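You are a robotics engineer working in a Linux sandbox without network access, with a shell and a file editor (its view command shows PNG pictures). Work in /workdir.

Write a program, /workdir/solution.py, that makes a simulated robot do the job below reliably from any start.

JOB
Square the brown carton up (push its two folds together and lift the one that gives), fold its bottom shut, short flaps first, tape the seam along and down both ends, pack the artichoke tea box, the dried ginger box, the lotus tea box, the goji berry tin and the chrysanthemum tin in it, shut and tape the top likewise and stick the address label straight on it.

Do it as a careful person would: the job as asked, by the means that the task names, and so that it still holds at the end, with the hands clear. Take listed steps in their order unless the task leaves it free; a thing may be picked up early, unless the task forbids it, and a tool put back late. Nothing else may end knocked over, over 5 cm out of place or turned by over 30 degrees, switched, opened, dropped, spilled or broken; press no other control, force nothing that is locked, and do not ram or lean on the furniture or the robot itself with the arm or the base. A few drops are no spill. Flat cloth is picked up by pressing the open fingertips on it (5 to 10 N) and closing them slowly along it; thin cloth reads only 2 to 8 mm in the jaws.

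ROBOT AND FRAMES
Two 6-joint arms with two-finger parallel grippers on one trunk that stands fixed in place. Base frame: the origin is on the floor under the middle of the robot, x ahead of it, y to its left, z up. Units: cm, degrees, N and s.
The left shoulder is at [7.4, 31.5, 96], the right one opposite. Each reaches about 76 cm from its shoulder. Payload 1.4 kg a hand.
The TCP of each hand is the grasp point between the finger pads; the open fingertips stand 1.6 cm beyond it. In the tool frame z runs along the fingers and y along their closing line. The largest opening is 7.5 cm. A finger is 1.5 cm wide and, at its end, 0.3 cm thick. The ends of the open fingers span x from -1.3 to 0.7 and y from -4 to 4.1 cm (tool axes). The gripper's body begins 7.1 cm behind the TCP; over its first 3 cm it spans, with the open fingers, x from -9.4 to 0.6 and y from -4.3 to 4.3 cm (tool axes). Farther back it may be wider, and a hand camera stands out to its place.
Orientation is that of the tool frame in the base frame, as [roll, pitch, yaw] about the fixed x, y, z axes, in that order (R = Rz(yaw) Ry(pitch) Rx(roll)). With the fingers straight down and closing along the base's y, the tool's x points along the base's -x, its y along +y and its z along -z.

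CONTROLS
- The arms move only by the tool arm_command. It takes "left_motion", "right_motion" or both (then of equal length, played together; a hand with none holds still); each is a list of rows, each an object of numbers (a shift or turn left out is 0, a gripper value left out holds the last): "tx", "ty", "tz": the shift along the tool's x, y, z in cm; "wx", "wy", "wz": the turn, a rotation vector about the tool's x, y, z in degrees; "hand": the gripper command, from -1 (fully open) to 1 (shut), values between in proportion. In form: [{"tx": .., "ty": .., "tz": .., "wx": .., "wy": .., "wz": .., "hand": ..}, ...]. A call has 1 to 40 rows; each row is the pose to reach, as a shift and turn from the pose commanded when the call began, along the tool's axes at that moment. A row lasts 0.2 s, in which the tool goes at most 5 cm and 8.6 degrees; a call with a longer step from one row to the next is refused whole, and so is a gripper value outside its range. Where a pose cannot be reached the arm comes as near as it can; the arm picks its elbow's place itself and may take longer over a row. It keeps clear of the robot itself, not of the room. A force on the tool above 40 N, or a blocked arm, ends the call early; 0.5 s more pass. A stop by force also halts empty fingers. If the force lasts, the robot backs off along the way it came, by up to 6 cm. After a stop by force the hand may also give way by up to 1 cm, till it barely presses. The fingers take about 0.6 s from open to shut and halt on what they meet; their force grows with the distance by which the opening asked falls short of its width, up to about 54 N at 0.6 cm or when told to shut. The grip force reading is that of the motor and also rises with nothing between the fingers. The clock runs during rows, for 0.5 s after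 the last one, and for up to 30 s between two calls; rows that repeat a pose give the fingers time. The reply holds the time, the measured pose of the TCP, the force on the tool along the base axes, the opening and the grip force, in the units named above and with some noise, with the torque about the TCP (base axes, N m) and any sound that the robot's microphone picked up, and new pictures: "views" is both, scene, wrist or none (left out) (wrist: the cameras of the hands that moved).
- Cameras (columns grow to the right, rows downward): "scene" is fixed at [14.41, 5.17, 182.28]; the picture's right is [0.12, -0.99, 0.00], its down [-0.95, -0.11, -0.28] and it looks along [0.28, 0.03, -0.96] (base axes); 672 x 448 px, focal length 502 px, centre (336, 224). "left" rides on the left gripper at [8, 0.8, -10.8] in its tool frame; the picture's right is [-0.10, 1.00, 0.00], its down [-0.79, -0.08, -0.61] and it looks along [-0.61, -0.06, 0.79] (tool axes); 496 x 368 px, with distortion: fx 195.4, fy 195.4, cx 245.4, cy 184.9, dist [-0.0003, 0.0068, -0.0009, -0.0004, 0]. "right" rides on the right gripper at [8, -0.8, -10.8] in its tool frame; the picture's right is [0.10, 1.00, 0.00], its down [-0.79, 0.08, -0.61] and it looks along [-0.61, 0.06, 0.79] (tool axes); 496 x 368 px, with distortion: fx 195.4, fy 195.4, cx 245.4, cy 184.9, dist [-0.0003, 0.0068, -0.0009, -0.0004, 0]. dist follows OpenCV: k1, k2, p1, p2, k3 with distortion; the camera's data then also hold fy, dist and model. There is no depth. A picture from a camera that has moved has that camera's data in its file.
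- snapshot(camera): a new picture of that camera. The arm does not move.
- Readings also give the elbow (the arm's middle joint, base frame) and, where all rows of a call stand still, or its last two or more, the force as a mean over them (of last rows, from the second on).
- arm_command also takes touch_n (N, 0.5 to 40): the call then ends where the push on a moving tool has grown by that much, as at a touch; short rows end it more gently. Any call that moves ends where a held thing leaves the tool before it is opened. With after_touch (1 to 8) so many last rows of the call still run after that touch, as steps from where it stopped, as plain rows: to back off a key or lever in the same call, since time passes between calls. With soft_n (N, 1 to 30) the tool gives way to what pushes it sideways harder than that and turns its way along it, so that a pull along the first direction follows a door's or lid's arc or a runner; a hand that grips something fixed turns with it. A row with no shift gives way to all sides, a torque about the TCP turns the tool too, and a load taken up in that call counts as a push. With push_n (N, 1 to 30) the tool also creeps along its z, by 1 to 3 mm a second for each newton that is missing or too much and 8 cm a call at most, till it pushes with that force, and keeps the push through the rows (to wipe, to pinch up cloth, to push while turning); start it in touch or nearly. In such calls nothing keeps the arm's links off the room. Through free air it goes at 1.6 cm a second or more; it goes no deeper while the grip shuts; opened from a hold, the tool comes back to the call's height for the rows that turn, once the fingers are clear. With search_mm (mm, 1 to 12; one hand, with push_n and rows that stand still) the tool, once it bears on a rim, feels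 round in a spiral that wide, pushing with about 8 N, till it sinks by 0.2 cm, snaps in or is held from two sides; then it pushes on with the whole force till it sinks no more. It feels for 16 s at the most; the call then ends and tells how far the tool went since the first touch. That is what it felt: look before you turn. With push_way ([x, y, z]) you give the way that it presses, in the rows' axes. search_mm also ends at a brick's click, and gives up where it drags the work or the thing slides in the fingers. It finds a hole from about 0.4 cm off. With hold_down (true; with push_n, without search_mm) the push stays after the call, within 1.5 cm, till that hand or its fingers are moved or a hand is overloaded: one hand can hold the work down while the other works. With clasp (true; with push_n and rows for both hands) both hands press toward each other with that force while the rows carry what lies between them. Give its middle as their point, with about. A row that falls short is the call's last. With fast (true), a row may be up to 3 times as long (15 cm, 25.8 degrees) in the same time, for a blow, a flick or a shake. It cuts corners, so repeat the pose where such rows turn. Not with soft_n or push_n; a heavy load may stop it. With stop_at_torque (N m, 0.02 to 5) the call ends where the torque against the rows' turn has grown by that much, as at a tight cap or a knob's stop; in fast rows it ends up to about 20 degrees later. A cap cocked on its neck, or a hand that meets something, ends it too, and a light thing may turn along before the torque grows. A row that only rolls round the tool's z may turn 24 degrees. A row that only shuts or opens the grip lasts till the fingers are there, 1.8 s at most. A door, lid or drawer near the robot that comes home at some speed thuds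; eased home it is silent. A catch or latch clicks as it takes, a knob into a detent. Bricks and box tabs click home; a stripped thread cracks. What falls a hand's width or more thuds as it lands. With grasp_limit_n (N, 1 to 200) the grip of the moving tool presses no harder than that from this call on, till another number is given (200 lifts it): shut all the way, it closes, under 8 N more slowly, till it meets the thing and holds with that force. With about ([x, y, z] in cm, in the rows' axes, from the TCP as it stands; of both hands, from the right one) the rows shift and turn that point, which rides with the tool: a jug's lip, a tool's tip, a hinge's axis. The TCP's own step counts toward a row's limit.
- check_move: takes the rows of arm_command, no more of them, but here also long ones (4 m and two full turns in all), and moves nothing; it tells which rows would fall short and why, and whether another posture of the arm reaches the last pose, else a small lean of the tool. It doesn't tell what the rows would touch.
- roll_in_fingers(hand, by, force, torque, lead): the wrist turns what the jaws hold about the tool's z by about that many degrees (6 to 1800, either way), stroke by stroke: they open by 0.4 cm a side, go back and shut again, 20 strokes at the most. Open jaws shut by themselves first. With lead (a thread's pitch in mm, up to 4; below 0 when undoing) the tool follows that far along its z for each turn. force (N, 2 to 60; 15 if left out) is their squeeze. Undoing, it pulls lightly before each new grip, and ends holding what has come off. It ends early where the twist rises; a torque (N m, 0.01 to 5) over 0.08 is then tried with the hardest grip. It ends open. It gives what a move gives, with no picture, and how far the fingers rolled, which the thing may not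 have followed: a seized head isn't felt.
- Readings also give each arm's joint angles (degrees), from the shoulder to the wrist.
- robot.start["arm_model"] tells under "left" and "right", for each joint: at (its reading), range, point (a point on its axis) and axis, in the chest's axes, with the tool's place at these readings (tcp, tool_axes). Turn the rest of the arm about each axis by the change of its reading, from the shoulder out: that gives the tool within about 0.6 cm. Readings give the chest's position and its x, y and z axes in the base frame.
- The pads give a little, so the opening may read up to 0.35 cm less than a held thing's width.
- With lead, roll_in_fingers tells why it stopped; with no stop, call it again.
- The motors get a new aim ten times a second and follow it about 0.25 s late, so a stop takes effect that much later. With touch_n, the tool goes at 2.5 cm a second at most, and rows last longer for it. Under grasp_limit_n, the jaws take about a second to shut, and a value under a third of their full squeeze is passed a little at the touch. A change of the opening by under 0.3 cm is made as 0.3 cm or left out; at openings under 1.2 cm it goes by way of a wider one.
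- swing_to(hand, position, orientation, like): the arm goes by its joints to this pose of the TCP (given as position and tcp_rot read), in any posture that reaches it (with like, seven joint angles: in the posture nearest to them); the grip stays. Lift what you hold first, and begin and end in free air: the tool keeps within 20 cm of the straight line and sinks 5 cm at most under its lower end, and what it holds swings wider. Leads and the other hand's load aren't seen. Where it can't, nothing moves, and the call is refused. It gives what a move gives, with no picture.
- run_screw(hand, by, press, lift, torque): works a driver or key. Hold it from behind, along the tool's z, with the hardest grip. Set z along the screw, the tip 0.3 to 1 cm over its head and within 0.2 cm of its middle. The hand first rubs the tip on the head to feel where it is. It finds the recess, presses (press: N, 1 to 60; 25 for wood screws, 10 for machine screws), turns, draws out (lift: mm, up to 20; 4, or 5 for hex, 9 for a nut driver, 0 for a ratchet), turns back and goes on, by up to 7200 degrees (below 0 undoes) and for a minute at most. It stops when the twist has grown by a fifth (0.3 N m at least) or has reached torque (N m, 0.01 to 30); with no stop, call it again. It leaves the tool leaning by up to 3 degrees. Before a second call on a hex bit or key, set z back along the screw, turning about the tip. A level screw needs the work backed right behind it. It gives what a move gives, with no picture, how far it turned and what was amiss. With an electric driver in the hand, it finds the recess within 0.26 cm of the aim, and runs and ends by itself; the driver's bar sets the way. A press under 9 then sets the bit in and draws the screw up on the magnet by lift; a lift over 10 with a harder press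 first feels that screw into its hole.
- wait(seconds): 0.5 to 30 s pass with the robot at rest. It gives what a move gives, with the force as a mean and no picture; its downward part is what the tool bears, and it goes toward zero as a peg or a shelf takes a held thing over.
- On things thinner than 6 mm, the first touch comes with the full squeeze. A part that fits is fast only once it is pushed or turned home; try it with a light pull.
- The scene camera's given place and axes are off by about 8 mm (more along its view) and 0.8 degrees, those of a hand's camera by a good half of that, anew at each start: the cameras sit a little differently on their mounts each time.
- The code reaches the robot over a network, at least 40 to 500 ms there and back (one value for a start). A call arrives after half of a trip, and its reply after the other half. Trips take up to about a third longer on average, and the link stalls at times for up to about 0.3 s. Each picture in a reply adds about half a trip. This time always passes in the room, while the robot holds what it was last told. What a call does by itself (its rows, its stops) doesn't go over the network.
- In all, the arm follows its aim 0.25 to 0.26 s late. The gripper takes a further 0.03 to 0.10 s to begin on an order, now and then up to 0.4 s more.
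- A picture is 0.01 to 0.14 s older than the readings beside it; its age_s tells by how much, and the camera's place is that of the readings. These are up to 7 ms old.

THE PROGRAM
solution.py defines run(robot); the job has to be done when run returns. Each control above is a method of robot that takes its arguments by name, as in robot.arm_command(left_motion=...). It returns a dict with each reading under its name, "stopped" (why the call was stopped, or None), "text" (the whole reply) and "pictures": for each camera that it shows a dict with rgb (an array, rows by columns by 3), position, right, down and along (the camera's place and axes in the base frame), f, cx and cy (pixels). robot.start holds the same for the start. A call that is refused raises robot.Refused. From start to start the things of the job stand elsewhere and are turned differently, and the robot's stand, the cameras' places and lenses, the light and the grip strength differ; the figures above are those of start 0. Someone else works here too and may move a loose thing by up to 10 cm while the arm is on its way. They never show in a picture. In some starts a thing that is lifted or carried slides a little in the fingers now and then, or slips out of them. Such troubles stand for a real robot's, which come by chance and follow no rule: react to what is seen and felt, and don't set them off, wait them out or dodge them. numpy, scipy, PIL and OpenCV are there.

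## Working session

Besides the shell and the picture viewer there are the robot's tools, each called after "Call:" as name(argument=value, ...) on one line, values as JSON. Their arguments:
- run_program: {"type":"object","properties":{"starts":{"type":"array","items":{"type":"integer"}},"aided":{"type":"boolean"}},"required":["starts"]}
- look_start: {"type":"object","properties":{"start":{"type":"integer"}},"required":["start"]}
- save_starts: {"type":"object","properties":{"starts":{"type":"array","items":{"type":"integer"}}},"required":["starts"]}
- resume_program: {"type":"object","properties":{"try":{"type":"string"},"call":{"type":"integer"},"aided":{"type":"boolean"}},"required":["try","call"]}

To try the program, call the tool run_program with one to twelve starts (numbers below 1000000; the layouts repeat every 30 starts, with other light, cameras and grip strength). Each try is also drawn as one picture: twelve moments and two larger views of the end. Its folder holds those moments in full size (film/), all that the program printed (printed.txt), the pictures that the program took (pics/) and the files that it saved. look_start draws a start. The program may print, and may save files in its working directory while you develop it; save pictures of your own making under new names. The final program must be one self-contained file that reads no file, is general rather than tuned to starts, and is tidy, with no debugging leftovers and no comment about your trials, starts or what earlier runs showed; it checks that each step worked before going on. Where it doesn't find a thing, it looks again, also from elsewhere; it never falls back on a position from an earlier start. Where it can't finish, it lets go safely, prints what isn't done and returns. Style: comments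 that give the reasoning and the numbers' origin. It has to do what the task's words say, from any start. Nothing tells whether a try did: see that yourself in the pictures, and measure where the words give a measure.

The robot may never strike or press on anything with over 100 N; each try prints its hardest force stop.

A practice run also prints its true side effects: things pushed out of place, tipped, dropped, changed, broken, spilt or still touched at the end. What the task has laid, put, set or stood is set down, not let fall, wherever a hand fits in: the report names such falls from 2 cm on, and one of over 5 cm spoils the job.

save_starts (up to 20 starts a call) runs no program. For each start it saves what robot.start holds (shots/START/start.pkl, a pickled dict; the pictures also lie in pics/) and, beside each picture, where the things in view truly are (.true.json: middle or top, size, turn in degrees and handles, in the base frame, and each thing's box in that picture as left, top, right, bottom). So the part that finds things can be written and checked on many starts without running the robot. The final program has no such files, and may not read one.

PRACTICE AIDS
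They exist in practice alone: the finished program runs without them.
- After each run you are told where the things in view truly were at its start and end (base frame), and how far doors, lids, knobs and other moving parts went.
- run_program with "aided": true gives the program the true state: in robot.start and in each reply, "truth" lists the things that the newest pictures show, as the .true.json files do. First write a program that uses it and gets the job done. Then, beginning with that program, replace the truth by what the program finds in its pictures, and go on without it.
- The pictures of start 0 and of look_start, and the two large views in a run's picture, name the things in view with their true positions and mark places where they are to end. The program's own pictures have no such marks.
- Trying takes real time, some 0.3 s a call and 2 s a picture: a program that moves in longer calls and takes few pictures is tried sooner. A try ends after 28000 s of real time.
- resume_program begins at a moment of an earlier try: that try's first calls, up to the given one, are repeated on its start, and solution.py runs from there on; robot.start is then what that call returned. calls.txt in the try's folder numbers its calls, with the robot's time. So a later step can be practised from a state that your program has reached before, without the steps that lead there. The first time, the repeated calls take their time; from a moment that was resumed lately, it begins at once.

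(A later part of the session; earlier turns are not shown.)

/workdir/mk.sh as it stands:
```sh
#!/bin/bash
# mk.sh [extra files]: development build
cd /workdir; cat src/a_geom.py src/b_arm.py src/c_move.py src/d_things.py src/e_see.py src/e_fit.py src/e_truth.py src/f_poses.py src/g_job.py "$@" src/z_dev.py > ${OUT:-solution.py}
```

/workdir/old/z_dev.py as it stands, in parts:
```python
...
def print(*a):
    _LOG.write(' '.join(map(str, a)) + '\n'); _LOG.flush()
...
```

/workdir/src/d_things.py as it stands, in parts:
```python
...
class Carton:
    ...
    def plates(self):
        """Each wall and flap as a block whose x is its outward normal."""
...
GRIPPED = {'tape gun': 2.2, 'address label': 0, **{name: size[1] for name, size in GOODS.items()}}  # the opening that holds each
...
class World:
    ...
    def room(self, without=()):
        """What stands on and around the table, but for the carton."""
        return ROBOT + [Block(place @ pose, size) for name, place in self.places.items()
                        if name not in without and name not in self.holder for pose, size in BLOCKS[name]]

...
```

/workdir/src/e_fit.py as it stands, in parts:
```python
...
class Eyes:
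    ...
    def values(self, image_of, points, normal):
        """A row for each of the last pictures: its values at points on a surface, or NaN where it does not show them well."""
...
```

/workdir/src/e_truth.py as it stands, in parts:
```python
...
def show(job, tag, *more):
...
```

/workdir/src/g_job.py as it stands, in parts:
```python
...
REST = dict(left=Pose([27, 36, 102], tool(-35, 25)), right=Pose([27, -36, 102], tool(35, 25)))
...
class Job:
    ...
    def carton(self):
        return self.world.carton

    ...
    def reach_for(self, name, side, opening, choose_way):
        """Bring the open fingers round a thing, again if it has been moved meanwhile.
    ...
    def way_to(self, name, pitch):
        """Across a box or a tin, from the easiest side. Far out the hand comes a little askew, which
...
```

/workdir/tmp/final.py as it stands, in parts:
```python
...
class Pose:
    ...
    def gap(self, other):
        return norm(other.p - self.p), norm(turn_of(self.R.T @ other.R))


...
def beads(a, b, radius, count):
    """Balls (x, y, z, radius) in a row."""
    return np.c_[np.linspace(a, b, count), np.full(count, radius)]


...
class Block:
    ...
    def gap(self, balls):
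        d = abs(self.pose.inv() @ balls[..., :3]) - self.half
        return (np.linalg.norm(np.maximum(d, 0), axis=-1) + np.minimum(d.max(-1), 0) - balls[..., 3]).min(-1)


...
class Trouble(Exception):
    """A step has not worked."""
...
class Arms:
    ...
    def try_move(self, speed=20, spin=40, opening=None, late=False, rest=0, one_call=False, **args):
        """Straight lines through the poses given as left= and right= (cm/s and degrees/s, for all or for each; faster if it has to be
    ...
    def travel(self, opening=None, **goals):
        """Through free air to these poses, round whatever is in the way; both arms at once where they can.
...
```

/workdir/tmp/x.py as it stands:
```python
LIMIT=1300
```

View /workdir/tmp/a.png

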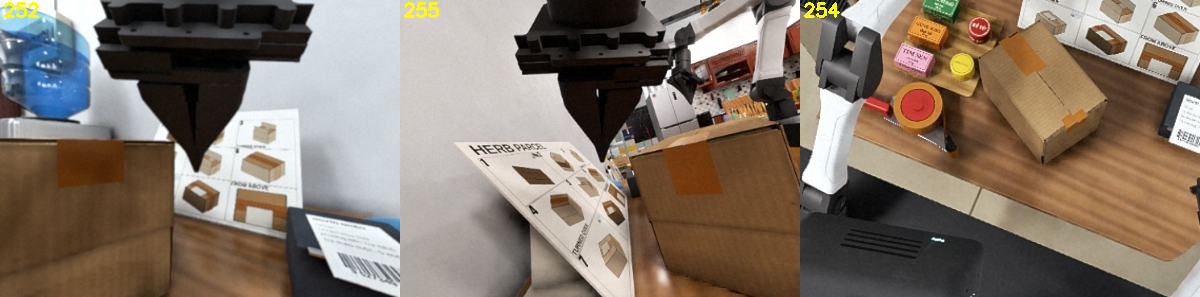

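```bash
cd /workdir; python3 - <<'P'
import json,glob,cv2,numpy as np
run='/workdir/runs/062_start78'
D=[json.loads(l) for l in open(run+'/dat.jsonl')]
F=[f for f in sorted(glob.glob(run+'/pics/*.png')) if not f.split('/')[-1].startswith('000_')]
P={d['n']:f for d,f in zip([d for d in D if 'pic' in d],F)}
print({n:f.split('/')[-1] for n,f in P.items() if 342<n<358})
T=[]
for n in (344,350):
    im=cv2.imread(P[n]); T.append(cv2.resize(im[::-1,::-1][60:330,110:390],(420,405),interpolation=cv2.INTER_CUBIC))
im=cv2.imread(P[349]); T.append(cv2.resize(im,(608,405)))
cv2.imwrite('tmp/a.png',np.hstack(T))
P
```

```text
{343: '371_scene.png', 344: '372_left.png', 349: '377_scene.png', 350: '378_left.png', 351: '379_right.png', 356: '384_scene.png', 357: '385_left.png'}
```

View /workdir/tmp/a.png

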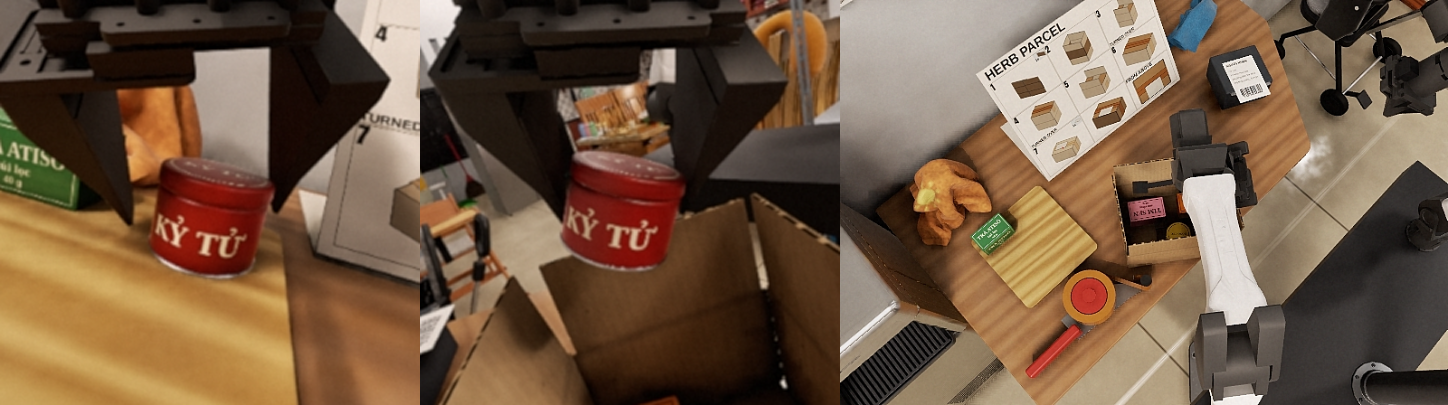

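```bash
cd /workdir; cat >> tmp/q5.py <<'P'
if len(sys.argv)>2:
    T=collections.defaultdict(list)
    for g in G:
        if abs(g['lean'])>=10 or g['ex']>.25: T[g['name'],int(g['run'].split('start')[1])%30].append('%d/%d:%.1f%s'%(g['yaw'],g['lean'],g['ex'],'' if g['win'] is None else '>%.1f'%(g['win']-g['w']+g['ex'])))
    for k in sorted(T): print(k,*T[k])
P
python3 tmp/q5.py 45 v | grep "^('"; grep -n "def way_to(self" -A17 src/g_job.py | cut -c1-200; grep -n "def put_in" -A36 src/g_job.py | cut -c1-170
```

```text
('artichoke', 0) 180/-20:0.5>0.1
('artichoke', 4) 180/-10:0.0>0.0
('artichoke', 8) 160/-10:0.1>0.1 160/-10:-0.0>-0.0
('artichoke', 9) -20/-15:-0.0>-0.1 -20/-15:0.0>-0.0
('artichoke', 10) 170/-15:-0.1>-0.1 160/-10:-0.0>-0.0 170/-15:0.2>0.1
('artichoke', 11) 170/-15:-0.0>-0.1
('artichoke', 12) 20/15:-0.0>-0.0 -20/-15:0.3>-0.0
('artichoke', 14) 180/-20:0.4>0.0 160/-15:0.1>-0.1 160/-15:0.0>0.0
('artichoke', 16) -10/-15:0.2>0.0
('artichoke', 18) -20/-10:0.1>0.0 20/10:0.0>-0.1
('artichoke', 19) 20/15:0.7>-0.1
('artichoke', 24) 170/-15:0.1>0.0
('artichoke', 25) 160/-15:0.1>0.0
('artichoke', 26) 160/-10:-0.0>-0.0
('artichoke', 27) 20/15:0.2>-0.1
('artichoke', 28) -10/-20:0.5>0.1
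('artichoke', 29) 180/-20:0.3>-0.1
('chrysanthemum', 7) 0/-10:-0.1>-0.1
('chrysanthemum', 19) 315/10:0.0>-0.0
('dried', 18) 180/20:0.6>0.3 0/20:0.8 0/20:0.6>0.2
('goji', 18) 15/-15:0.1>-0.1 15/-15:0.5>-1.3
('lotus', 13) 10/-10:0.5>-0.0
821:    def way_to(self, name, pitch):
822-        """Across a box or a tin, from the easiest side. Far out the hand comes a little askew, which
823-        the box follows as the fingers shut, and leans toward it. Farther still, it is drawn nearer first."""
824-        place, size, chain = self.world.places[name], GOODS[name], self.arms.chain['left']
825-        yaws = np.add.outer((0, 180), (-20, -10, 0, 10, 20)).ravel() if size is BOX else range(0, 360, 15)
826-        ways = np.array([(yaw, lean) for yaw in yaws for lean in range(-20, 21, 5)])
827-        upright = Pose(R=tool(0, pitch)) @ Pose(PAD * (pitch == 0) * X)
828-        steps = [upright @ Pose(-7 * Z) + 3 * Z, upright + 4.5 * Z, upright]  # the camera looks along the fingers
829-        leads = [[Pose(GRIP_UP * Z, turn(yaw * Z) @ turn(lean * X)) @ step for step in steps] for yaw, lean in ways]
830-        eases = self.ease_to_reach(name, [lead + [lead[-1] + 7 * Z] for lead in leads], size[1] + 1.6)
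831-        pick = int(np.argmax(np.minimum(eases, 1.5) - 0.04 * abs(ways[:, 1]) - 0.015 * abs(wrap(ways[:, 0], 180)) * (size is BOX)))
832-        note('grasp', name, ways[pick], 'ease %.1f' % eases[pick])  #D
833-        if chain.solve([place @ pose for pose in leads[pick]])[:, 2].min() > chain.low[2] + 3:  # the elbow still has some bend
834-            return leads[pick]
835-        self.draw_nearer(name)
836-        return self.way_to(name, pitch)
837-
838-    def ease_to_reach(self, name, ways, opening):
866:    def put_in(self, name, slot):
867-        arms = self.arms
868-        arms.travel(right=REST['right'])
869-        grip = self.reach_for(name, 'left', 7.2, lambda: self.way_to(name, slot[2]))
870-        width = arms.grip('left', 0, grasp_limit_n=12)
871-        if not 3.6 < width < 6.2:
872-            arms.grip('left', 7.2, grasp_limit_n=200)
873-            raise Trouble('the %s is not between the fingers' % name)
874-        show(self, 'grip', name)  #D
875-        self.hold(name, 'left', grip, beads(*np.outer((-1, 1), X) * (GOODS[name][0] - GRIPPED[name]) / 2, 2.9, 2))
876-        arms.try_move(left=arms.goal['left'] + 7 * Z, speed=10)
877-        self.check_held(name)
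878-        self.approach(left=self.carton.rim @ packing(slot, OVER_FLAPS))
879-        self.check_held(name)
880-        rim = self.carton.rim
881-        arms.try_move(left=[rim @ packing(slot, up) for up in (OVER_FLAPS - 1, 11, 5)], speed=10)
882-        film(self); show(self, 'in', name)  #D
883-        arms.try_move(left=rim @ packing(slot, -0.4), speed=5, rest=1)
884-        show(self, 'set', name)  #D
885-        set_down = arms.width('left') > GRIPPED[name] - 1
886-        self.release(name, rim @ Pose([slot[0], slot[1], FLOOR + BOX[2] / 2], turn(90 * Z)))
887-        arms.grip('left', max(arms.width('left'), GRIPPED[name]) + 0.8, grasp_limit_n=200)
888-        arms.try_move(left=[rim @ packing(slot, up) for up in (5, 11, OVER_FLAPS)], speed=12)
889-        seen_inside = self.eyes.look_at(name, 'scene', 'left', within=5) and self.in_carton(name)
890-        show_look(self, name); show(self, 'out', name)  #D
891-        if not set_down and not seen_inside:  # it is dark in there, so the fingers' word is enough
892-            self.world.fallen.add(name)
893-            self.seek(name)
894-            raise Trouble('the %s has slipped out' % name)
895-
896-    # ------------------------------------------------------------ the label
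897-
898-    def way_to_label(self):
899-        blocks = self.world.room(without=['address label', 'label feeder']) + list(self.carton.plates().values())
900-        poses = [self.world.places['address label'] @ (grip + shift) for grip in LABEL_GRIPS for shift in (0 * X, -4 * X, 8 * Z - 4 * X)]
901-        eases = self.arms.ease('right', poses, blocks, hand_balls(3)).reshape(-1, 3).min(1)
902-        note('grasp label', int(np.argmax(np.minimum(eases, 1.5))), 'ease %.1f' % eases.max())  #D
```

```bash
cd /workdir; python3 - <<'P'
def sub(f,a,b,n=1):
    s=open(f).read(); assert s.count(a)==n,(f,a,s.count(a)); open(f,'w').write(s.replace(a,b))
sub('src/g_job.py','''    def put_in(self, name, slot):
        arms = self.arms
        arms.travel(right=REST['right'])
        grip = self.reach_for(name, 'left', 7.2, lambda: self.way_to(name, slot[2]))
        width = arms.grip('left', 0, grasp_limit_n=12)
        if not 3.6 < width < 6.2:
            arms.grip('left', 7.2, grasp_limit_n=200)
            raise Trouble('the %s is not between the fingers' % name)
        show(self, 'grip', name)  #D
''','''    def grasp(self, name, pitch):
        grip = self.reach_for(name, 'left', 7.2, lambda: self.way_to(name, pitch))
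        if not 3.6 < self.arms.grip('left', 0, grasp_limit_n=12) < 6.2:
            self.arms.grip('left', 7.2, grasp_limit_n=200)
            raise Trouble('the %s is not between the fingers' % name)
        show(self, 'grip', name)  #D
        return grip

    def slide_nearer(self, name, grip):
        """In the fingers, to the nearest place that a packed thing has left free. Tells whether there was one."""
        arms, place = self.arms, self.world.places[name]
        blocks = self.world.room(without=[name]) + list(self.carton.plates().values())
        shifts = [(self.homes[packed].p - place.p) * (1, 1, 0) for packed in self.packed if packed in self.homes]
        free = [shift for shift in shifts if min(block.gap(beads(place.p, place.p + shift, 3.5, 6)) for block in blocks) > 0]
        if free:
            shift = min(free, key=norm)
            arms.try_move(left=[place @ grip + step for step in (0.8 * Z, shift + 0.8 * Z, shift)], speed=6)
            self.world.places[name] = place + shift
            arms.grip('left', 7.2, grasp_limit_n=200)
            arms.try_move(left=place @ grip + shift + 6 * Z, speed=10)
            show(self, 'slid', name)  #D
        return bool(free)

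    def put_in(self, name, slot):
        arms = self.arms
        arms.travel(right=REST['right'])
        grip = self.grasp(name, slot[2])
        # A leaning hand may get only two edges, from which the thing could fall. The jaws then read wider than it is.
        if arms.width('left') > GRIPPED[name] + 0.25 and self.slide_nearer(name, grip):
            grip = self.grasp(name, slot[2])
''')
P
./mk.sh tmp/x.py; grep -n "width" tmp/fake.py 2>/dev/null | head -8; cat fk.sh; grep -n "TROUBLE" -B22 runs/062_start462/log.txt | cut -c1-170 | tail -16
```

```text
44:            T=s.T[h]; r[h+'_position']=T.p.tolist(); r[h+'_tcp_rot']=Rotation.from_matrix(T.R).as_euler('xyz',degrees=True).tolist(); r[h+'_joint angles']=np.insert(s.K[h].solve([T])[0],2,0).tolist(); r[h+'_width']=s.w[h]
#!/bin/bash
cd /workdir; (python3 tmp/fake.py $1 -v > tmp/f1.txt 2>&1 &  python3 tmp/fake.py $2 -v > tmp/f2.txt 2>&1; wait); cat tmp/f1.txt tmp/f2.txt | grep -E "^[0-9]+ t|Error|Trouble|line " | sed 's/fold_long_f/FL/g; s/put_in/PI/g; s/put_gun_bac/PG/g; s/push_folds/PF/g; s/ [A-Za-z]*:arms=[2-9][.0-9]*//g; s/ PI:l.\(10x10x6\|8x5x4\)=0[.0-9]*//g' | cut -c1-${3:-250}
75-164  see carton q0.84/233 0/4 (45.7 -0.1 -43.6) sh89 f[90,90,90,90] D(-0.4 -0.6 1.6) t90 
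76-168  see carton q0.85/253  (45.7 -0.1 -43.9) sh89 f[90,90,90,90] D(-0.4 -0.6 1.9) t90 
77-168  see tape g q0.61/72  slid(-0.0 0.0 0.5 -0.4 -0.7 0.3)
78-   >> 170  heard: rip, rip, rip
79-170 ran right |l(-0.1 -0.3 -0.1) w2.17 |r(0.1 -0.0 0.1) D(-0.4 -0.6 2.0) t90  (-0.0 -10.3 1.3)
80-   >> 172  heard: rip, rip, rip
81-172 ran top |l(0.1 0.3 0.4) w2.17 |r(0.1 0.0 0.2) D(-0.4 -0.6 2.0) t90  (0.5 9.0 1.0)
82-   >> 174  heard: snap, rip, snap
83-175 ran left |l(0.3 0.2 0.3) w2.17 |r(0.1 0.2 0.1) D(-0.4 -0.7 2.0) t90  (-15.8 6.4 6.1)
84-183  see tape g q0.94/216  (36.0 14.8 76.9 -87.3) D(-0.4 -0.1 0.0 0.3)
85-187  see carton q0.78/230 1/4 (45.8 -0.3 -43.5) sh90 f[90,90,90,90] D(-0.6 -0.6 1.5) t90 
86-  tail right 998989999991100
87-191  see carton q0.80/332 0/4 (45.6 0.0 -42.0) sh88 f[90,90,90,90] D(-0.2 -0.7 0.0) t90 
88-  tail left 000555510000000
89-tape 5655554400066777644000 056045 678989
90:TROUBLE the tape does not cover the seam and both ends
```

```bash
cd /workdir; sed -i 's/GRIPPED\[name\] + 0.25 and/GRIPPED[name] - 5 and/' solution.py; timeout 500 ./fk.sh 18:19 0:1 420; grep -c slid log.txt; (cat tmp/x.py; echo "STOP=12") > tmp/x2.py; ./mk.sh tmp/x2.py; grep -c "0.25 and self.slide" solution.py
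```

```text
  File "/workdir/solution.py", line 2411, in grasp
18 t353 E 2.4 2.9 0.8 1.0 2.6 0.8 1.0 G 4.3, 5.8 0.5 run_gun:arms=0.9 brace:arms=0.9 reach_for:l.11x11x6=0.0 grasp:l.8x5x4=-2.7 grasp:l.11x11x6=0.0
  File "/workdir/solution.py", line 1591, in attempt
  File "/workdir/solution.py", line 2357, in pack_next
  File "/workdir/solution.py", line 2433, in PI
  File "/workdir/solution.py", line 2411, in grasp
    raise Trouble('the %s is not between the fingers' % name)
sol.Trouble: the lotus tea box is not between the fingers
  File "/workdir/tmp/fake.py", line 77, in <module>
  File "/workdir/solution.py", line 2571, in run
  File "/workdir/solution.py", line 1596, in attempt
TypeError: <lambda>() got an unexpected keyword argument 'always'
  File "/workdir/solution.py", line 2411, in grasp
0 t353 E 3.0 3.0 0.8 1.0 1.9 0.8 1.0 G 4.4, 6.0 0.8 run_gun:arms=0.9 brace:arms=0.9 reach_for:l.11x11x6=0.3 grasp:l.8x5x4=-2.7 grasp:l.11x11x6=0.3
  File "/workdir/solution.py", line 1591, in attempt
  File "/workdir/solution.py", line 2357, in pack_next
  File "/workdir/solution.py", line 2433, in PI
  File "/workdir/solution.py", line 2411, in grasp
    raise Trouble('the %s is not between the fingers' % name)
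sol.Trouble: the lotus tea box is not between the fingers
  File "/workdir/tmp/fake.py", line 77, in <module>
  File "/workdir/solution.py", line 2571, in run
  File "/workdir/solution.py", line 1596, in attempt
TypeError: <lambda>() got an unexpected keyword argument 'always'
1grep: log.txt: No such file or directory
```

```bash
cd /workdir; sed -n 8,62p tmp/fake.py | cut -c1-230 | grep -n "put_in\|'hand'\|s\.w\[" 
```

```text
37:            T=s.T[h]; r[h+'_position']=T.p.tolist(); r[h+'_tcp_rot']=Rotation.from_matrix(T.R).as_euler('xyz',degrees=True).tolist(); r[h+'_joint angles']=np.insert(s.K[h].solve([T])[0],2,0).tolist(); r[h+'_width']=s.w[h]
53:            if h in M and 'hand' in M[h][-1]:
54:                s.w[h]=(1-M[h][-1]['hand'])*3.75
55:                if s.w[h]==0 and not travel: s.w[h]={'stand_up':.3,'pinch':.3,'take_gun':2.2,'put_in':S.GRIPPED.get(top[2].get('name')),'take_label':.02}.get(top[0],0)
```

```bash
cd /workdir; sed -i "s/'put_in':S.GRIPPED/'grasp':S.GRIPPED/" tmp/fake.py; ./mk.sh tmp/x.py; sed -i 's/GRIPPED\[name\] + 0.25 and/GRIPPED[name] - 5 and/' solution.py; timeout 500 ./fk.sh 18:19 0:1 420; ./mk.sh tmp/x2.py; grep -c "0.25 and self.slide" solution.py
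```

```text
18 t879 E 2.4 2.9 0.8 1.0 2.6 0.8 1.0 G 4.3, 5.8 0.5 1.6 1.4 1.0 0.5 1.4 1.0 -1.2 1.9 0.5 4.3, 5.8 4.0 run_gun:arms=0.9 brace:arms=0.9 reach_for:l.11x11x6=0.0 grasp:l.8x5x4=-1.3 grasp:l.5x5x4=-1.6 slide_neare:l.5x5x4=-1.9 slide_neare:l.11x11x6=-0.2 slide_neare:l.8x5x4=-1.9 draw_nearer:l.8x5x4=-1.5 PI:l.5x5x4=-0.4 stick_label:arms=2.3
0 t867 E 3.0 3.0 0.8 1.0 1.9 0.8 1.0 G 4.4, 6.0 0.8 1.8 1.4 0.9 0.8 1.5 1.0 1.6 0.8 4.4, 6.0 5.7 run_gun:arms=0.9 brace:arms=0.9 reach_for:l.11x11x6=0.3 grasp:l.8x5x4=-1.3 grasp:l.5x5x4=-1.4 slide_neare:l.8x5x4=-1.9 slide_neare:l.5x5x4=-1.6 slide_neare:l.11x11x6=-0.6 reach_for:l.8x5x4=0.4 reach_forT:l.j4=3.7 PI:l.5x5x4=-0.4 stick_label:arms=2.3
1
```

```bash
cd /workdir; ls; md5sum solution.py old/final_061.py; cat mk.sh; cat fin.sh; cat tmp/x2.py; diff -r old/src_061 src
```

```text
__pycache__
ex.sh
exp
fin.sh
fk.sh
lg.sh
mk.sh
old
pics
runs
shots
solution.py
src
start0
tmp
tr.sh
d23212a5ed66724f7d89a49f13f9c85a  solution.py
6e574cd8fe6d402d7017c47d67116180  old/final_061.py
#!/bin/bash
# mk.sh [extra files]: development build
cd /workdir; cat src/a_geom.py src/b_arm.py src/c_move.py src/d_things.py src/e_see.py src/e_fit.py src/e_truth.py src/f_poses.py src/g_job.py "$@" src/z_dev.py > ${OUT:-solution.py}
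#!/bin/bash
# fin.sh : the final build, without the development layer
cd /workdir; cat src/a_doc.py src/a_geom.py src/b_arm.py src/c_move.py src/d_things.py src/e_see.py src/e_fit.py src/f_poses.py src/g_job.py src/z_run.py | grep -v '#D$' > ${OUT:-solution.py}
python3 - ${OUT:-solution.py} <<'P'
import sys,ast,builtins,re
src=open(sys.argv[1]).read(); t=ast.parse(src)
stored={n.id for n in ast.walk(t) if isinstance(n,ast.Name) and not isinstance(n.ctx,ast.Load)}|{n.name for n in ast.walk(t) if isinstance(n,(ast.FunctionDef,ast.ClassDef))}|{n.arg for n in ast.walk(t) if isinstance(n,ast.arg)}|{(a.asname or a.name) for n in ast.walk(t) if isinstance(n,(ast.Import,ast.ImportFrom)) for a in n.names}|{n.name for n in ast.walk(t) if isinstance(n,ast.ExceptHandler)}
used={n.id for n in ast.walk(t) if isinstance(n,ast.Name) and isinstance(n.ctx,ast.Load)}|{n.attr for n in ast.walk(t) if isinstance(n,ast.Attribute) and isinstance(n.ctx,ast.Load)}
print('undefined:',{n.id for n in ast.walk(t) if isinstance(n,ast.Name)}-stored-set(dir(builtins)))
print('unused:',sorted(n for n in stored-used if n and not n.startswith('_')), 'lines',src.count('\n'),'longest',max(map(len,src.split('\n'))))
P
LIMIT=1300
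STOP=12
diff -r old/src_061/g_job.py src/g_job.py
865a866,888
>     def grasp(self, name, pitch):
>         grip = self.reach_for(name, 'left', 7.2, lambda: self.way_to(name, pitch))
>         if not 3.6 < self.arms.grip('left', 0, grasp_limit_n=12) < 6.2:
>             self.arms.grip('left', 7.2, grasp_limit_n=200)
>             raise Trouble('the %s is not between the fingers' % name)
>         show(self, 'grip', name)  #D
>         return grip
> 
>     def slide_nearer(self, name, grip):
>         """In the fingers, to the nearest place that a packed thing has left free. Tells whether there was one."""
>         arms, place = self.arms, self.world.places[name]
>         blocks = self.world.room(without=[name]) + list(self.carton.plates().values())
>         shifts = [(self.homes[packed].p - place.p) * (1, 1, 0) for packed in self.packed if packed in self.homes]
>         free = [shift for shift in shifts if min(block.gap(beads(place.p, place.p + shift, 3.5, 6)) for block in blocks) > 0]
>         if free:
>             shift = min(free, key=norm)
>             arms.try_move(left=[place @ grip + step for step in (0.8 * Z, shift + 0.8 * Z, shift)], speed=6)
>             self.world.places[name] = place + shift
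>             arms.grip('left', 7.2, grasp_limit_n=200)
>             arms.try_move(left=place @ grip + shift + 6 * Z, speed=10)
>             show(self, 'slid', name)  #D
>         return bool(free)
> 
869,874c892,895
<         grip = self.reach_for(name, 'left', 7.2, lambda: self.way_to(name, slot[2]))
<         width = arms.grip('left', 0, grasp_limit_n=12)
<         if not 3.6 < width < 6.2:
<             arms.grip('left', 7.2, grasp_limit_n=200)
<             raise Trouble('the %s is not between the fingers' % name)
<         show(self, 'grip', name)  #D
---
>         grip = self.grasp(name, slot[2])
>         # A leaning hand may get only two edges, from which the thing could fall. The jaws then read wider than it is.
>         if arms.width('left') > GRIPPED[name] + 0.25 and self.slide_nearer(name, grip):
>             grip = self.grasp(name, slot[2])
```

Call:
run_program(starts=[78,468,498,528,480,494,499,508,509,493,492,496], aided=true)

```text
start 78: the program ran to its end; ended at 730 s after 360 calls; force stops 0; side effects: none; picture: runs/063_start78/film.png
truly, at the start (base frame, cm): brown carton middle [48.4, -0.9, 74.2], turned -85.0 degrees; artichoke tea box middle [70.0, 31.5, 76.8], turned -90.0 degrees; brown carton inside top [44.0, -1.3, 81.8], turned -85.0 degrees; dried ginger box middle [62.6, 31.5, 76.8], turned -90.0 degrees; lotus tea box middle [55.2, 31.5, 76.8], turned -90.0 degrees; goji berry tin middle [67.8, 20.7, 76.8], turned -90.0 degrees; chrysanthemum tin middle [57.8, 20.7, 76.8], turned -90.0 degrees; address label middle [56.6, -35.2, 81.5], turned -116.0 degrees; brown carton front bottom flap middle [39.6, -1.7, 74.2], turned to 0.0 degrees (shut 90.0, open 0.0); brown carton left bottom flap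 middle [39.7, 1.8, 74.8], turned to 0.0 degrees (shut 90.0, open 0.0); brown carton back bottom flap middle [40.9, -16.6, 75.1], turned to 0.0 degrees (shut 90.0, open 0.0); brown carton left wall middle [48.1, 2.6, 74.8], turned to 2.0 degrees (shut 90.0, open 0.0); brown carton back wall middle [49.8, -15.9, 75.1], turned to 178.0 degrees (shut 90.0, open 0.0); red tape gun middle [44.3, 29.0, 76.9], turned -90.0 degrees; brown carton left top flap middle [56.6, 3.3, 74.8], turned to 0.0 degrees (shut 90.0, open 0.0); brown carton front top flap middle [57.3, -0.2, 74.2], turned to 0.0 degrees (shut 90.0, open 0.0)
truly, at the end (base frame, cm): brown carton middle [49.6, -2.6, 79.2], turned -128.0 degrees; artichoke tea box middle [44.4, 8.5, 76.7], turned 51.0 degrees; brown carton inside top [43.5, 2.1, 74.8], turned -128.0 degrees; lotus tea box middle [49.6, 4.1, 76.7], turned 55.0 degrees; chrysanthemum tin middle [40.6, 2.7, 76.4], turned -101.0 degrees; address label middle [56.6, -35.2, 81.5], turned -116.0 degrees; brown carton left top flap middle [50.1, 10.7, 87.7], turned to -0.6 degrees (shut 90.0, open 0.0); brown carton front top flap middle [50.0, -2.9, 88.1], turned to -8.4 degrees (shut 90.0, open 0.0); brown carton back top flap middle [37.0, 6.3, 88.1], turned to -0.3 degrees (shut 90.0, open 0.0); brown carton left wall middle [50.1, 10.7, 79.2], turned to 87.5 degrees (shut 90.0, open 0.0); brown carton right top flap middle [36.4, -7.1, 87.7], turned to -1.5 degrees (shut 90.0, open 0.0); brown carton back wall middle [37.0, 6.3, 79.2], turned to 92.5 degrees (shut 90.0, open 0.0); brown carton left bottom flap middle [47.9, 7.6, 74.6], turned to 89.9 degrees (shut 90.0, open 0.0); brown carton front bottom flap middle [46.5, -0.3, 74.2],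 turned to 90.2 degrees (shut 90.0, open 0.0); brown carton back bottom flap middle [40.0, 3.9, 74.2], turned to 90.2 degrees (shut 90.0, open 0.0); brown carton right wall middle [36.5, -7.0, 79.2], turned to 87.5 degrees (shut 90.0, open 0.0)
truly, parts that move: brown carton front bottom flap turns from 90 (shut) to 0 (open) degrees: 0 at the start, 0 to 90.3 on the way, 90.2 at the end; brown carton left bottom flap turns from 90 (shut) to 0 (open) degrees: 0 at the start, 0 to 127 on the way, 89.9 at the end; brown carton back bottom flap turns from 90 (shut) to 0 (open) degrees: 0 at the start, -20.8 to 90.3 on the way, 90.2 at the end; brown carton left wall turns from 90 (shut) to 0 (open) degrees: 2 at the start, 2 to 94.8 on the way, 87.5 at the end; brown carton back wall turns from 90 (shut) to 0 (open) degrees: 178 at the start, 45 to 178 on the way, 92.5 at the end; brown carton left top flap turns from 90 (shut) to 0 (open) degrees: 0 at the start, -0.6 to 0 on the way, -0.6 at the end; brown carton front top flap turns from 90 (shut) to 0 (open) degrees: 0 at the start, -16.3 to 3.4 on the way, -8.4 at the end; brown carton right bottom flap turns from 90 (shut) to 0 (open) degrees: -0 at the start, -0 to 132.6 on the way, 89.9 at the end

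start 468: the program ran to its end; ended at 672 s after 348 calls; force stops 0; side effects: none; picture: runs/063_start468/film.png
truly, at the start (base frame, cm): brown carton middle [48.4, -0.9, 74.2], turned -85.0 degrees; artichoke tea box middle [70.0, 31.5, 76.8], turned -90.0 degrees; brown carton inside top [44.0, -1.3, 81.8], turned -85.0 degrees; dried ginger box middle [62.6, 31.5, 76.8], turned -90.0 degrees; lotus tea box middle [55.2, 31.5, 76.8], turned -90.0 degrees; goji berry tin middle [67.8, 20.7, 76.8], turned -90.0 degrees; chrysanthemum tin middle [57.8, 20.7, 76.8], turned -90.0 degrees; address label middle [56.6, -35.2, 81.5], turned -116.0 degrees; brown carton front bottom flap middle [39.6, -1.7, 74.2], turned to 0.0 degrees (shut 90.0, open 0.0); brown carton left bottom flap middle [39.7, 1.8, 74.8], turned to 0.0 degrees (shut 90.0, open 0.0); brown carton back bottom flap middle [40.9, -16.6, 75.1], turned to 0.0 degrees (shut 90.0, open 0.0); brown carton left wall middle [48.1, 2.6, 74.8], turned to 2.0 degrees (shut 90.0, open 0.0); brown carton back wall middle [49.8, -15.9, 75.1], turned to 178.0 degrees (shut 90.0, open 0.0); brown carton left top flap middle [56.6, 3.3, 74.8], turned to 0.0 degrees (shut 90.0, open 0.0); brown carton front top flap middle [57.3, -0.2, 74.2], turned to 0.0 degrees (shut 90.0, open 0.0); brown carton back top flap middle [58.6, -15.1, 75.1], turned to 0.0 degrees (shut 90.0, open 0.0)
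truly, at the end (base frame, cm): brown carton middle [49.8, -1.0, 79.2], turned -127.0 degrees; artichoke tea box middle [44.8, 10.4, 76.7], turned 50.0 degrees; brown carton inside top [43.6, 3.6, 74.8], turned -127.0 degrees; dried ginger box middle [43.7, -4.1, 76.7], turned -135.0 degrees; lotus tea box middle [49.9, 6.1, 76.7], turned 56.0 degrees; goji berry tin middle [37.6, -0.2, 76.7], turned 125.0 degrees; chrysanthemum tin middle [40.9, 4.2, 76.4], turned -96.0 degrees; address label middle [56.6, -35.2, 81.5], turned -116.0 degrees; brown carton left top flap middle [50.3, 12.5, 87.7], turned to -1.5 degrees (shut 90.0, open 0.0); brown carton front top flap middle [50.2, -1.4, 88.1], turned to -8.0 degrees (shut 90.0, open 0.0); brown carton back top flap middle [37.2, 7.9, 88.1], turned to -0.8 degrees (shut 90.0, open 0.0); brown carton left wall middle [50.3, 12.4, 79.2], turned to 88.5 degrees (shut 90.0, open 0.0); brown carton right top flap middle [36.8, -5.6, 87.7], turned to -1.5 degrees (shut 90.0, open 0.0); brown carton back wall middle [37.3, 7.9, 79.2], turned to 91.5 degrees (shut 90.0, open 0.0); brown carton left bottom flap middle [48.0, 9.3, 74.6], turned to 89.9 degrees (shut 90.0, open 0.0); brown carton front bottom flap middle [46.7, 1.3, 74.2], turned to 90.2 degrees (shut 90.0, open 0.0)
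truly, parts that move: brown carton front bottom flap turns from 90 (shut) to 0 (open) degrees: 0 at the start, -1.4 to 90.3 on the way, 90.2 at the end; brown carton left bottom flap turns from 90 (shut) to 0 (open) degrees: 0 at the start, 0 to 129.5 on the way, 89.9 at the end; brown carton back bottom flap turns from 90 (shut) to 0 (open) degrees: 0 at the start, -21.2 to 90.3 on the way, 90.2 at the end; brown carton left wall turns from 90 (shut) to 0 (open) degrees: 2 at the start, 2 to 92.3 on the way, 88.5 at the end; brown carton back wall turns from 90 (shut) to 0 (open) degrees: 178 at the start, 46.2 to 178 on the way, 91.5 at the end; brown carton left top flap turns from 90 (shut) to 0 (open) degrees: 0 at the start, -2.5 to 1.2 on the way, -1.5 at the end; brown carton front top flap turns from 90 (shut) to 0 (open) degrees: 0 at the start, -16.7 to 4 on the way, -8 at the end; brown carton back top flap turns from 90 (shut) to 0 (open) degrees: 0 at the start, -0.8 to 2 on the way, -0.8 at the end

start 498: the program ran to its end; ended at 598 s after 386 calls; force stops 0; side effects: none; picture: runs/063_start498/film.png
truly, at the start (base frame, cm): brown carton middle [48.4, -0.9, 74.2], turned -85.0 degrees; artichoke tea box middle [70.0, 31.5, 76.8], turned -90.0 degrees; brown carton inside top [44.0, -1.3, 81.8], turned -85.0 degrees; dried ginger box middle [62.6, 31.5, 76.8], turned -90.0 degrees; lotus tea box middle [55.2, 31.5, 76.8], turned -90.0 degrees; goji berry tin middle [67.8, 20.7, 76.8], turned -90.0 degrees; chrysanthemum tin middle [57.8, 20.7, 76.8], turned -90.0 degrees; address label middle [56.6, -35.2, 81.5], turned -116.0 degrees; brown carton front bottom flap middle [39.6, -1.7, 74.2], turned to 0.0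 degrees (shut 90.0, open 0.0); brown carton left bottom flap middle [39.7, 1.8, 74.8], turned to 0.0 degrees (shut 90.0, open 0.0); brown carton back bottom flap middle [40.9, -16.6, 75.1], turned to 0.0 degrees (shut 90.0, open 0.0); brown carton left wall middle [48.1, 2.6, 74.8], turned to 2.0 degrees (shut 90.0, open 0.0); brown carton back wall middle [49.8, -15.8, 75.1], turned to 178.0 degrees (shut 90.0, open 0.0); red tape gun middle [44.3, 29.0, 76.9], turned -90.0 degrees; brown carton left top flap middle [56.6, 3.3, 74.8], turned to 0.0 degrees (shut 90.0, open 0.0); brown carton front top flap middle [57.3, -0.1, 74.2], turned to 0.0 degrees (shut 90.0, open 0.0)
truly, at the end (base frame, cm): brown carton middle [49.5, -0.7, 79.2], turned -129.0 degrees; artichoke tea box middle [44.5, 10.3, 76.7], turned -127.0 degrees; lotus tea box middle [49.8, 6.1, 76.7], turned -126.0 degrees; address label middle [56.6, -35.2, 81.5], turned -116.0 degrees; brown carton left top flap middle [50.4, 12.7, 87.7], turned to -1.5 degrees (shut 90.0, open 0.0); brown carton front top flap middle [49.9, -1.0, 88.1], turned to -8.4 degrees (shut 90.0, open 0.0); brown carton back top flap middle [37.1, 8.5, 88.1], turned to -1.0 degrees (shut 90.0, open 0.0); brown carton left wall middle [50.3, 12.6, 79.2], turned to 87.4 degrees (shut 90.0, open 0.0); brown carton right top flap middle [36.2, -4.9, 87.7], turned to -1.5 degrees (shut 90.0, open 0.0); brown carton back wall middle [37.1, 8.4, 79.2], turned to 92.6 degrees (shut 90.0, open 0.0); brown carton left bottom flap middle [48.0, 9.5, 74.6], turned to 89.9 degrees (shut 90.0, open 0.0); brown carton front bottom flap middle [46.5, 1.7, 74.2], turned to 90.2 degrees (shut 90.0, open 0.0); brown carton back bottom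 flap middle [40.1, 6.0, 74.2], turned to 90.2 degrees (shut 90.0, open 0.0); brown carton right wall middle [36.3, -4.8, 79.2], turned to 87.4 degrees (shut 90.0, open 0.0); red tape gun middle [44.4, 29.7, 76.9], turned -89.0 degrees; herb order board middle [62.8, 26.5, 74.4], turned -90.0 degrees
truly, parts that move: brown carton front bottom flap turns from 90 (shut) to 0 (open) degrees: 0 at the start, -2.3 to 90.3 on the way, 90.2 at the end; brown carton left bottom flap turns from 90 (shut) to 0 (open) degrees: 0 at the start, 0 to 138.2 on the way, 89.9 at the end; brown carton back bottom flap turns from 90 (shut) to 0 (open) degrees: 0 at the start, -21.5 to 90.3 on the way, 90.2 at the end; brown carton left wall turns from 90 (shut) to 0 (open) degrees: 2 at the start, 2 to 91.7 on the way, 87.4 at the end; brown carton back wall turns from 90 (shut) to 0 (open) degrees: 178 at the start, 45.8 to 178 on the way, 92.6 at the end; brown carton left top flap turns from 90 (shut) to 0 (open) degrees: 0 at the start, -3.2 to 0 on the way, -1.5 at the end; brown carton front top flap turns from 90 (shut) to 0 (open) degrees: 0 at the start, -17.4 to 3.9 on the way, -8.4 at the end; brown carton right bottom flap turns from 90 (shut) to 0 (open) degrees: -0 at the start, -0 to 143.4 on the way, 89.9 at the end

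start 528: the program ran to its end; ended at 690 s after 367 calls; force stops 0; side effects: none; picture: runs/063_start528/film.png
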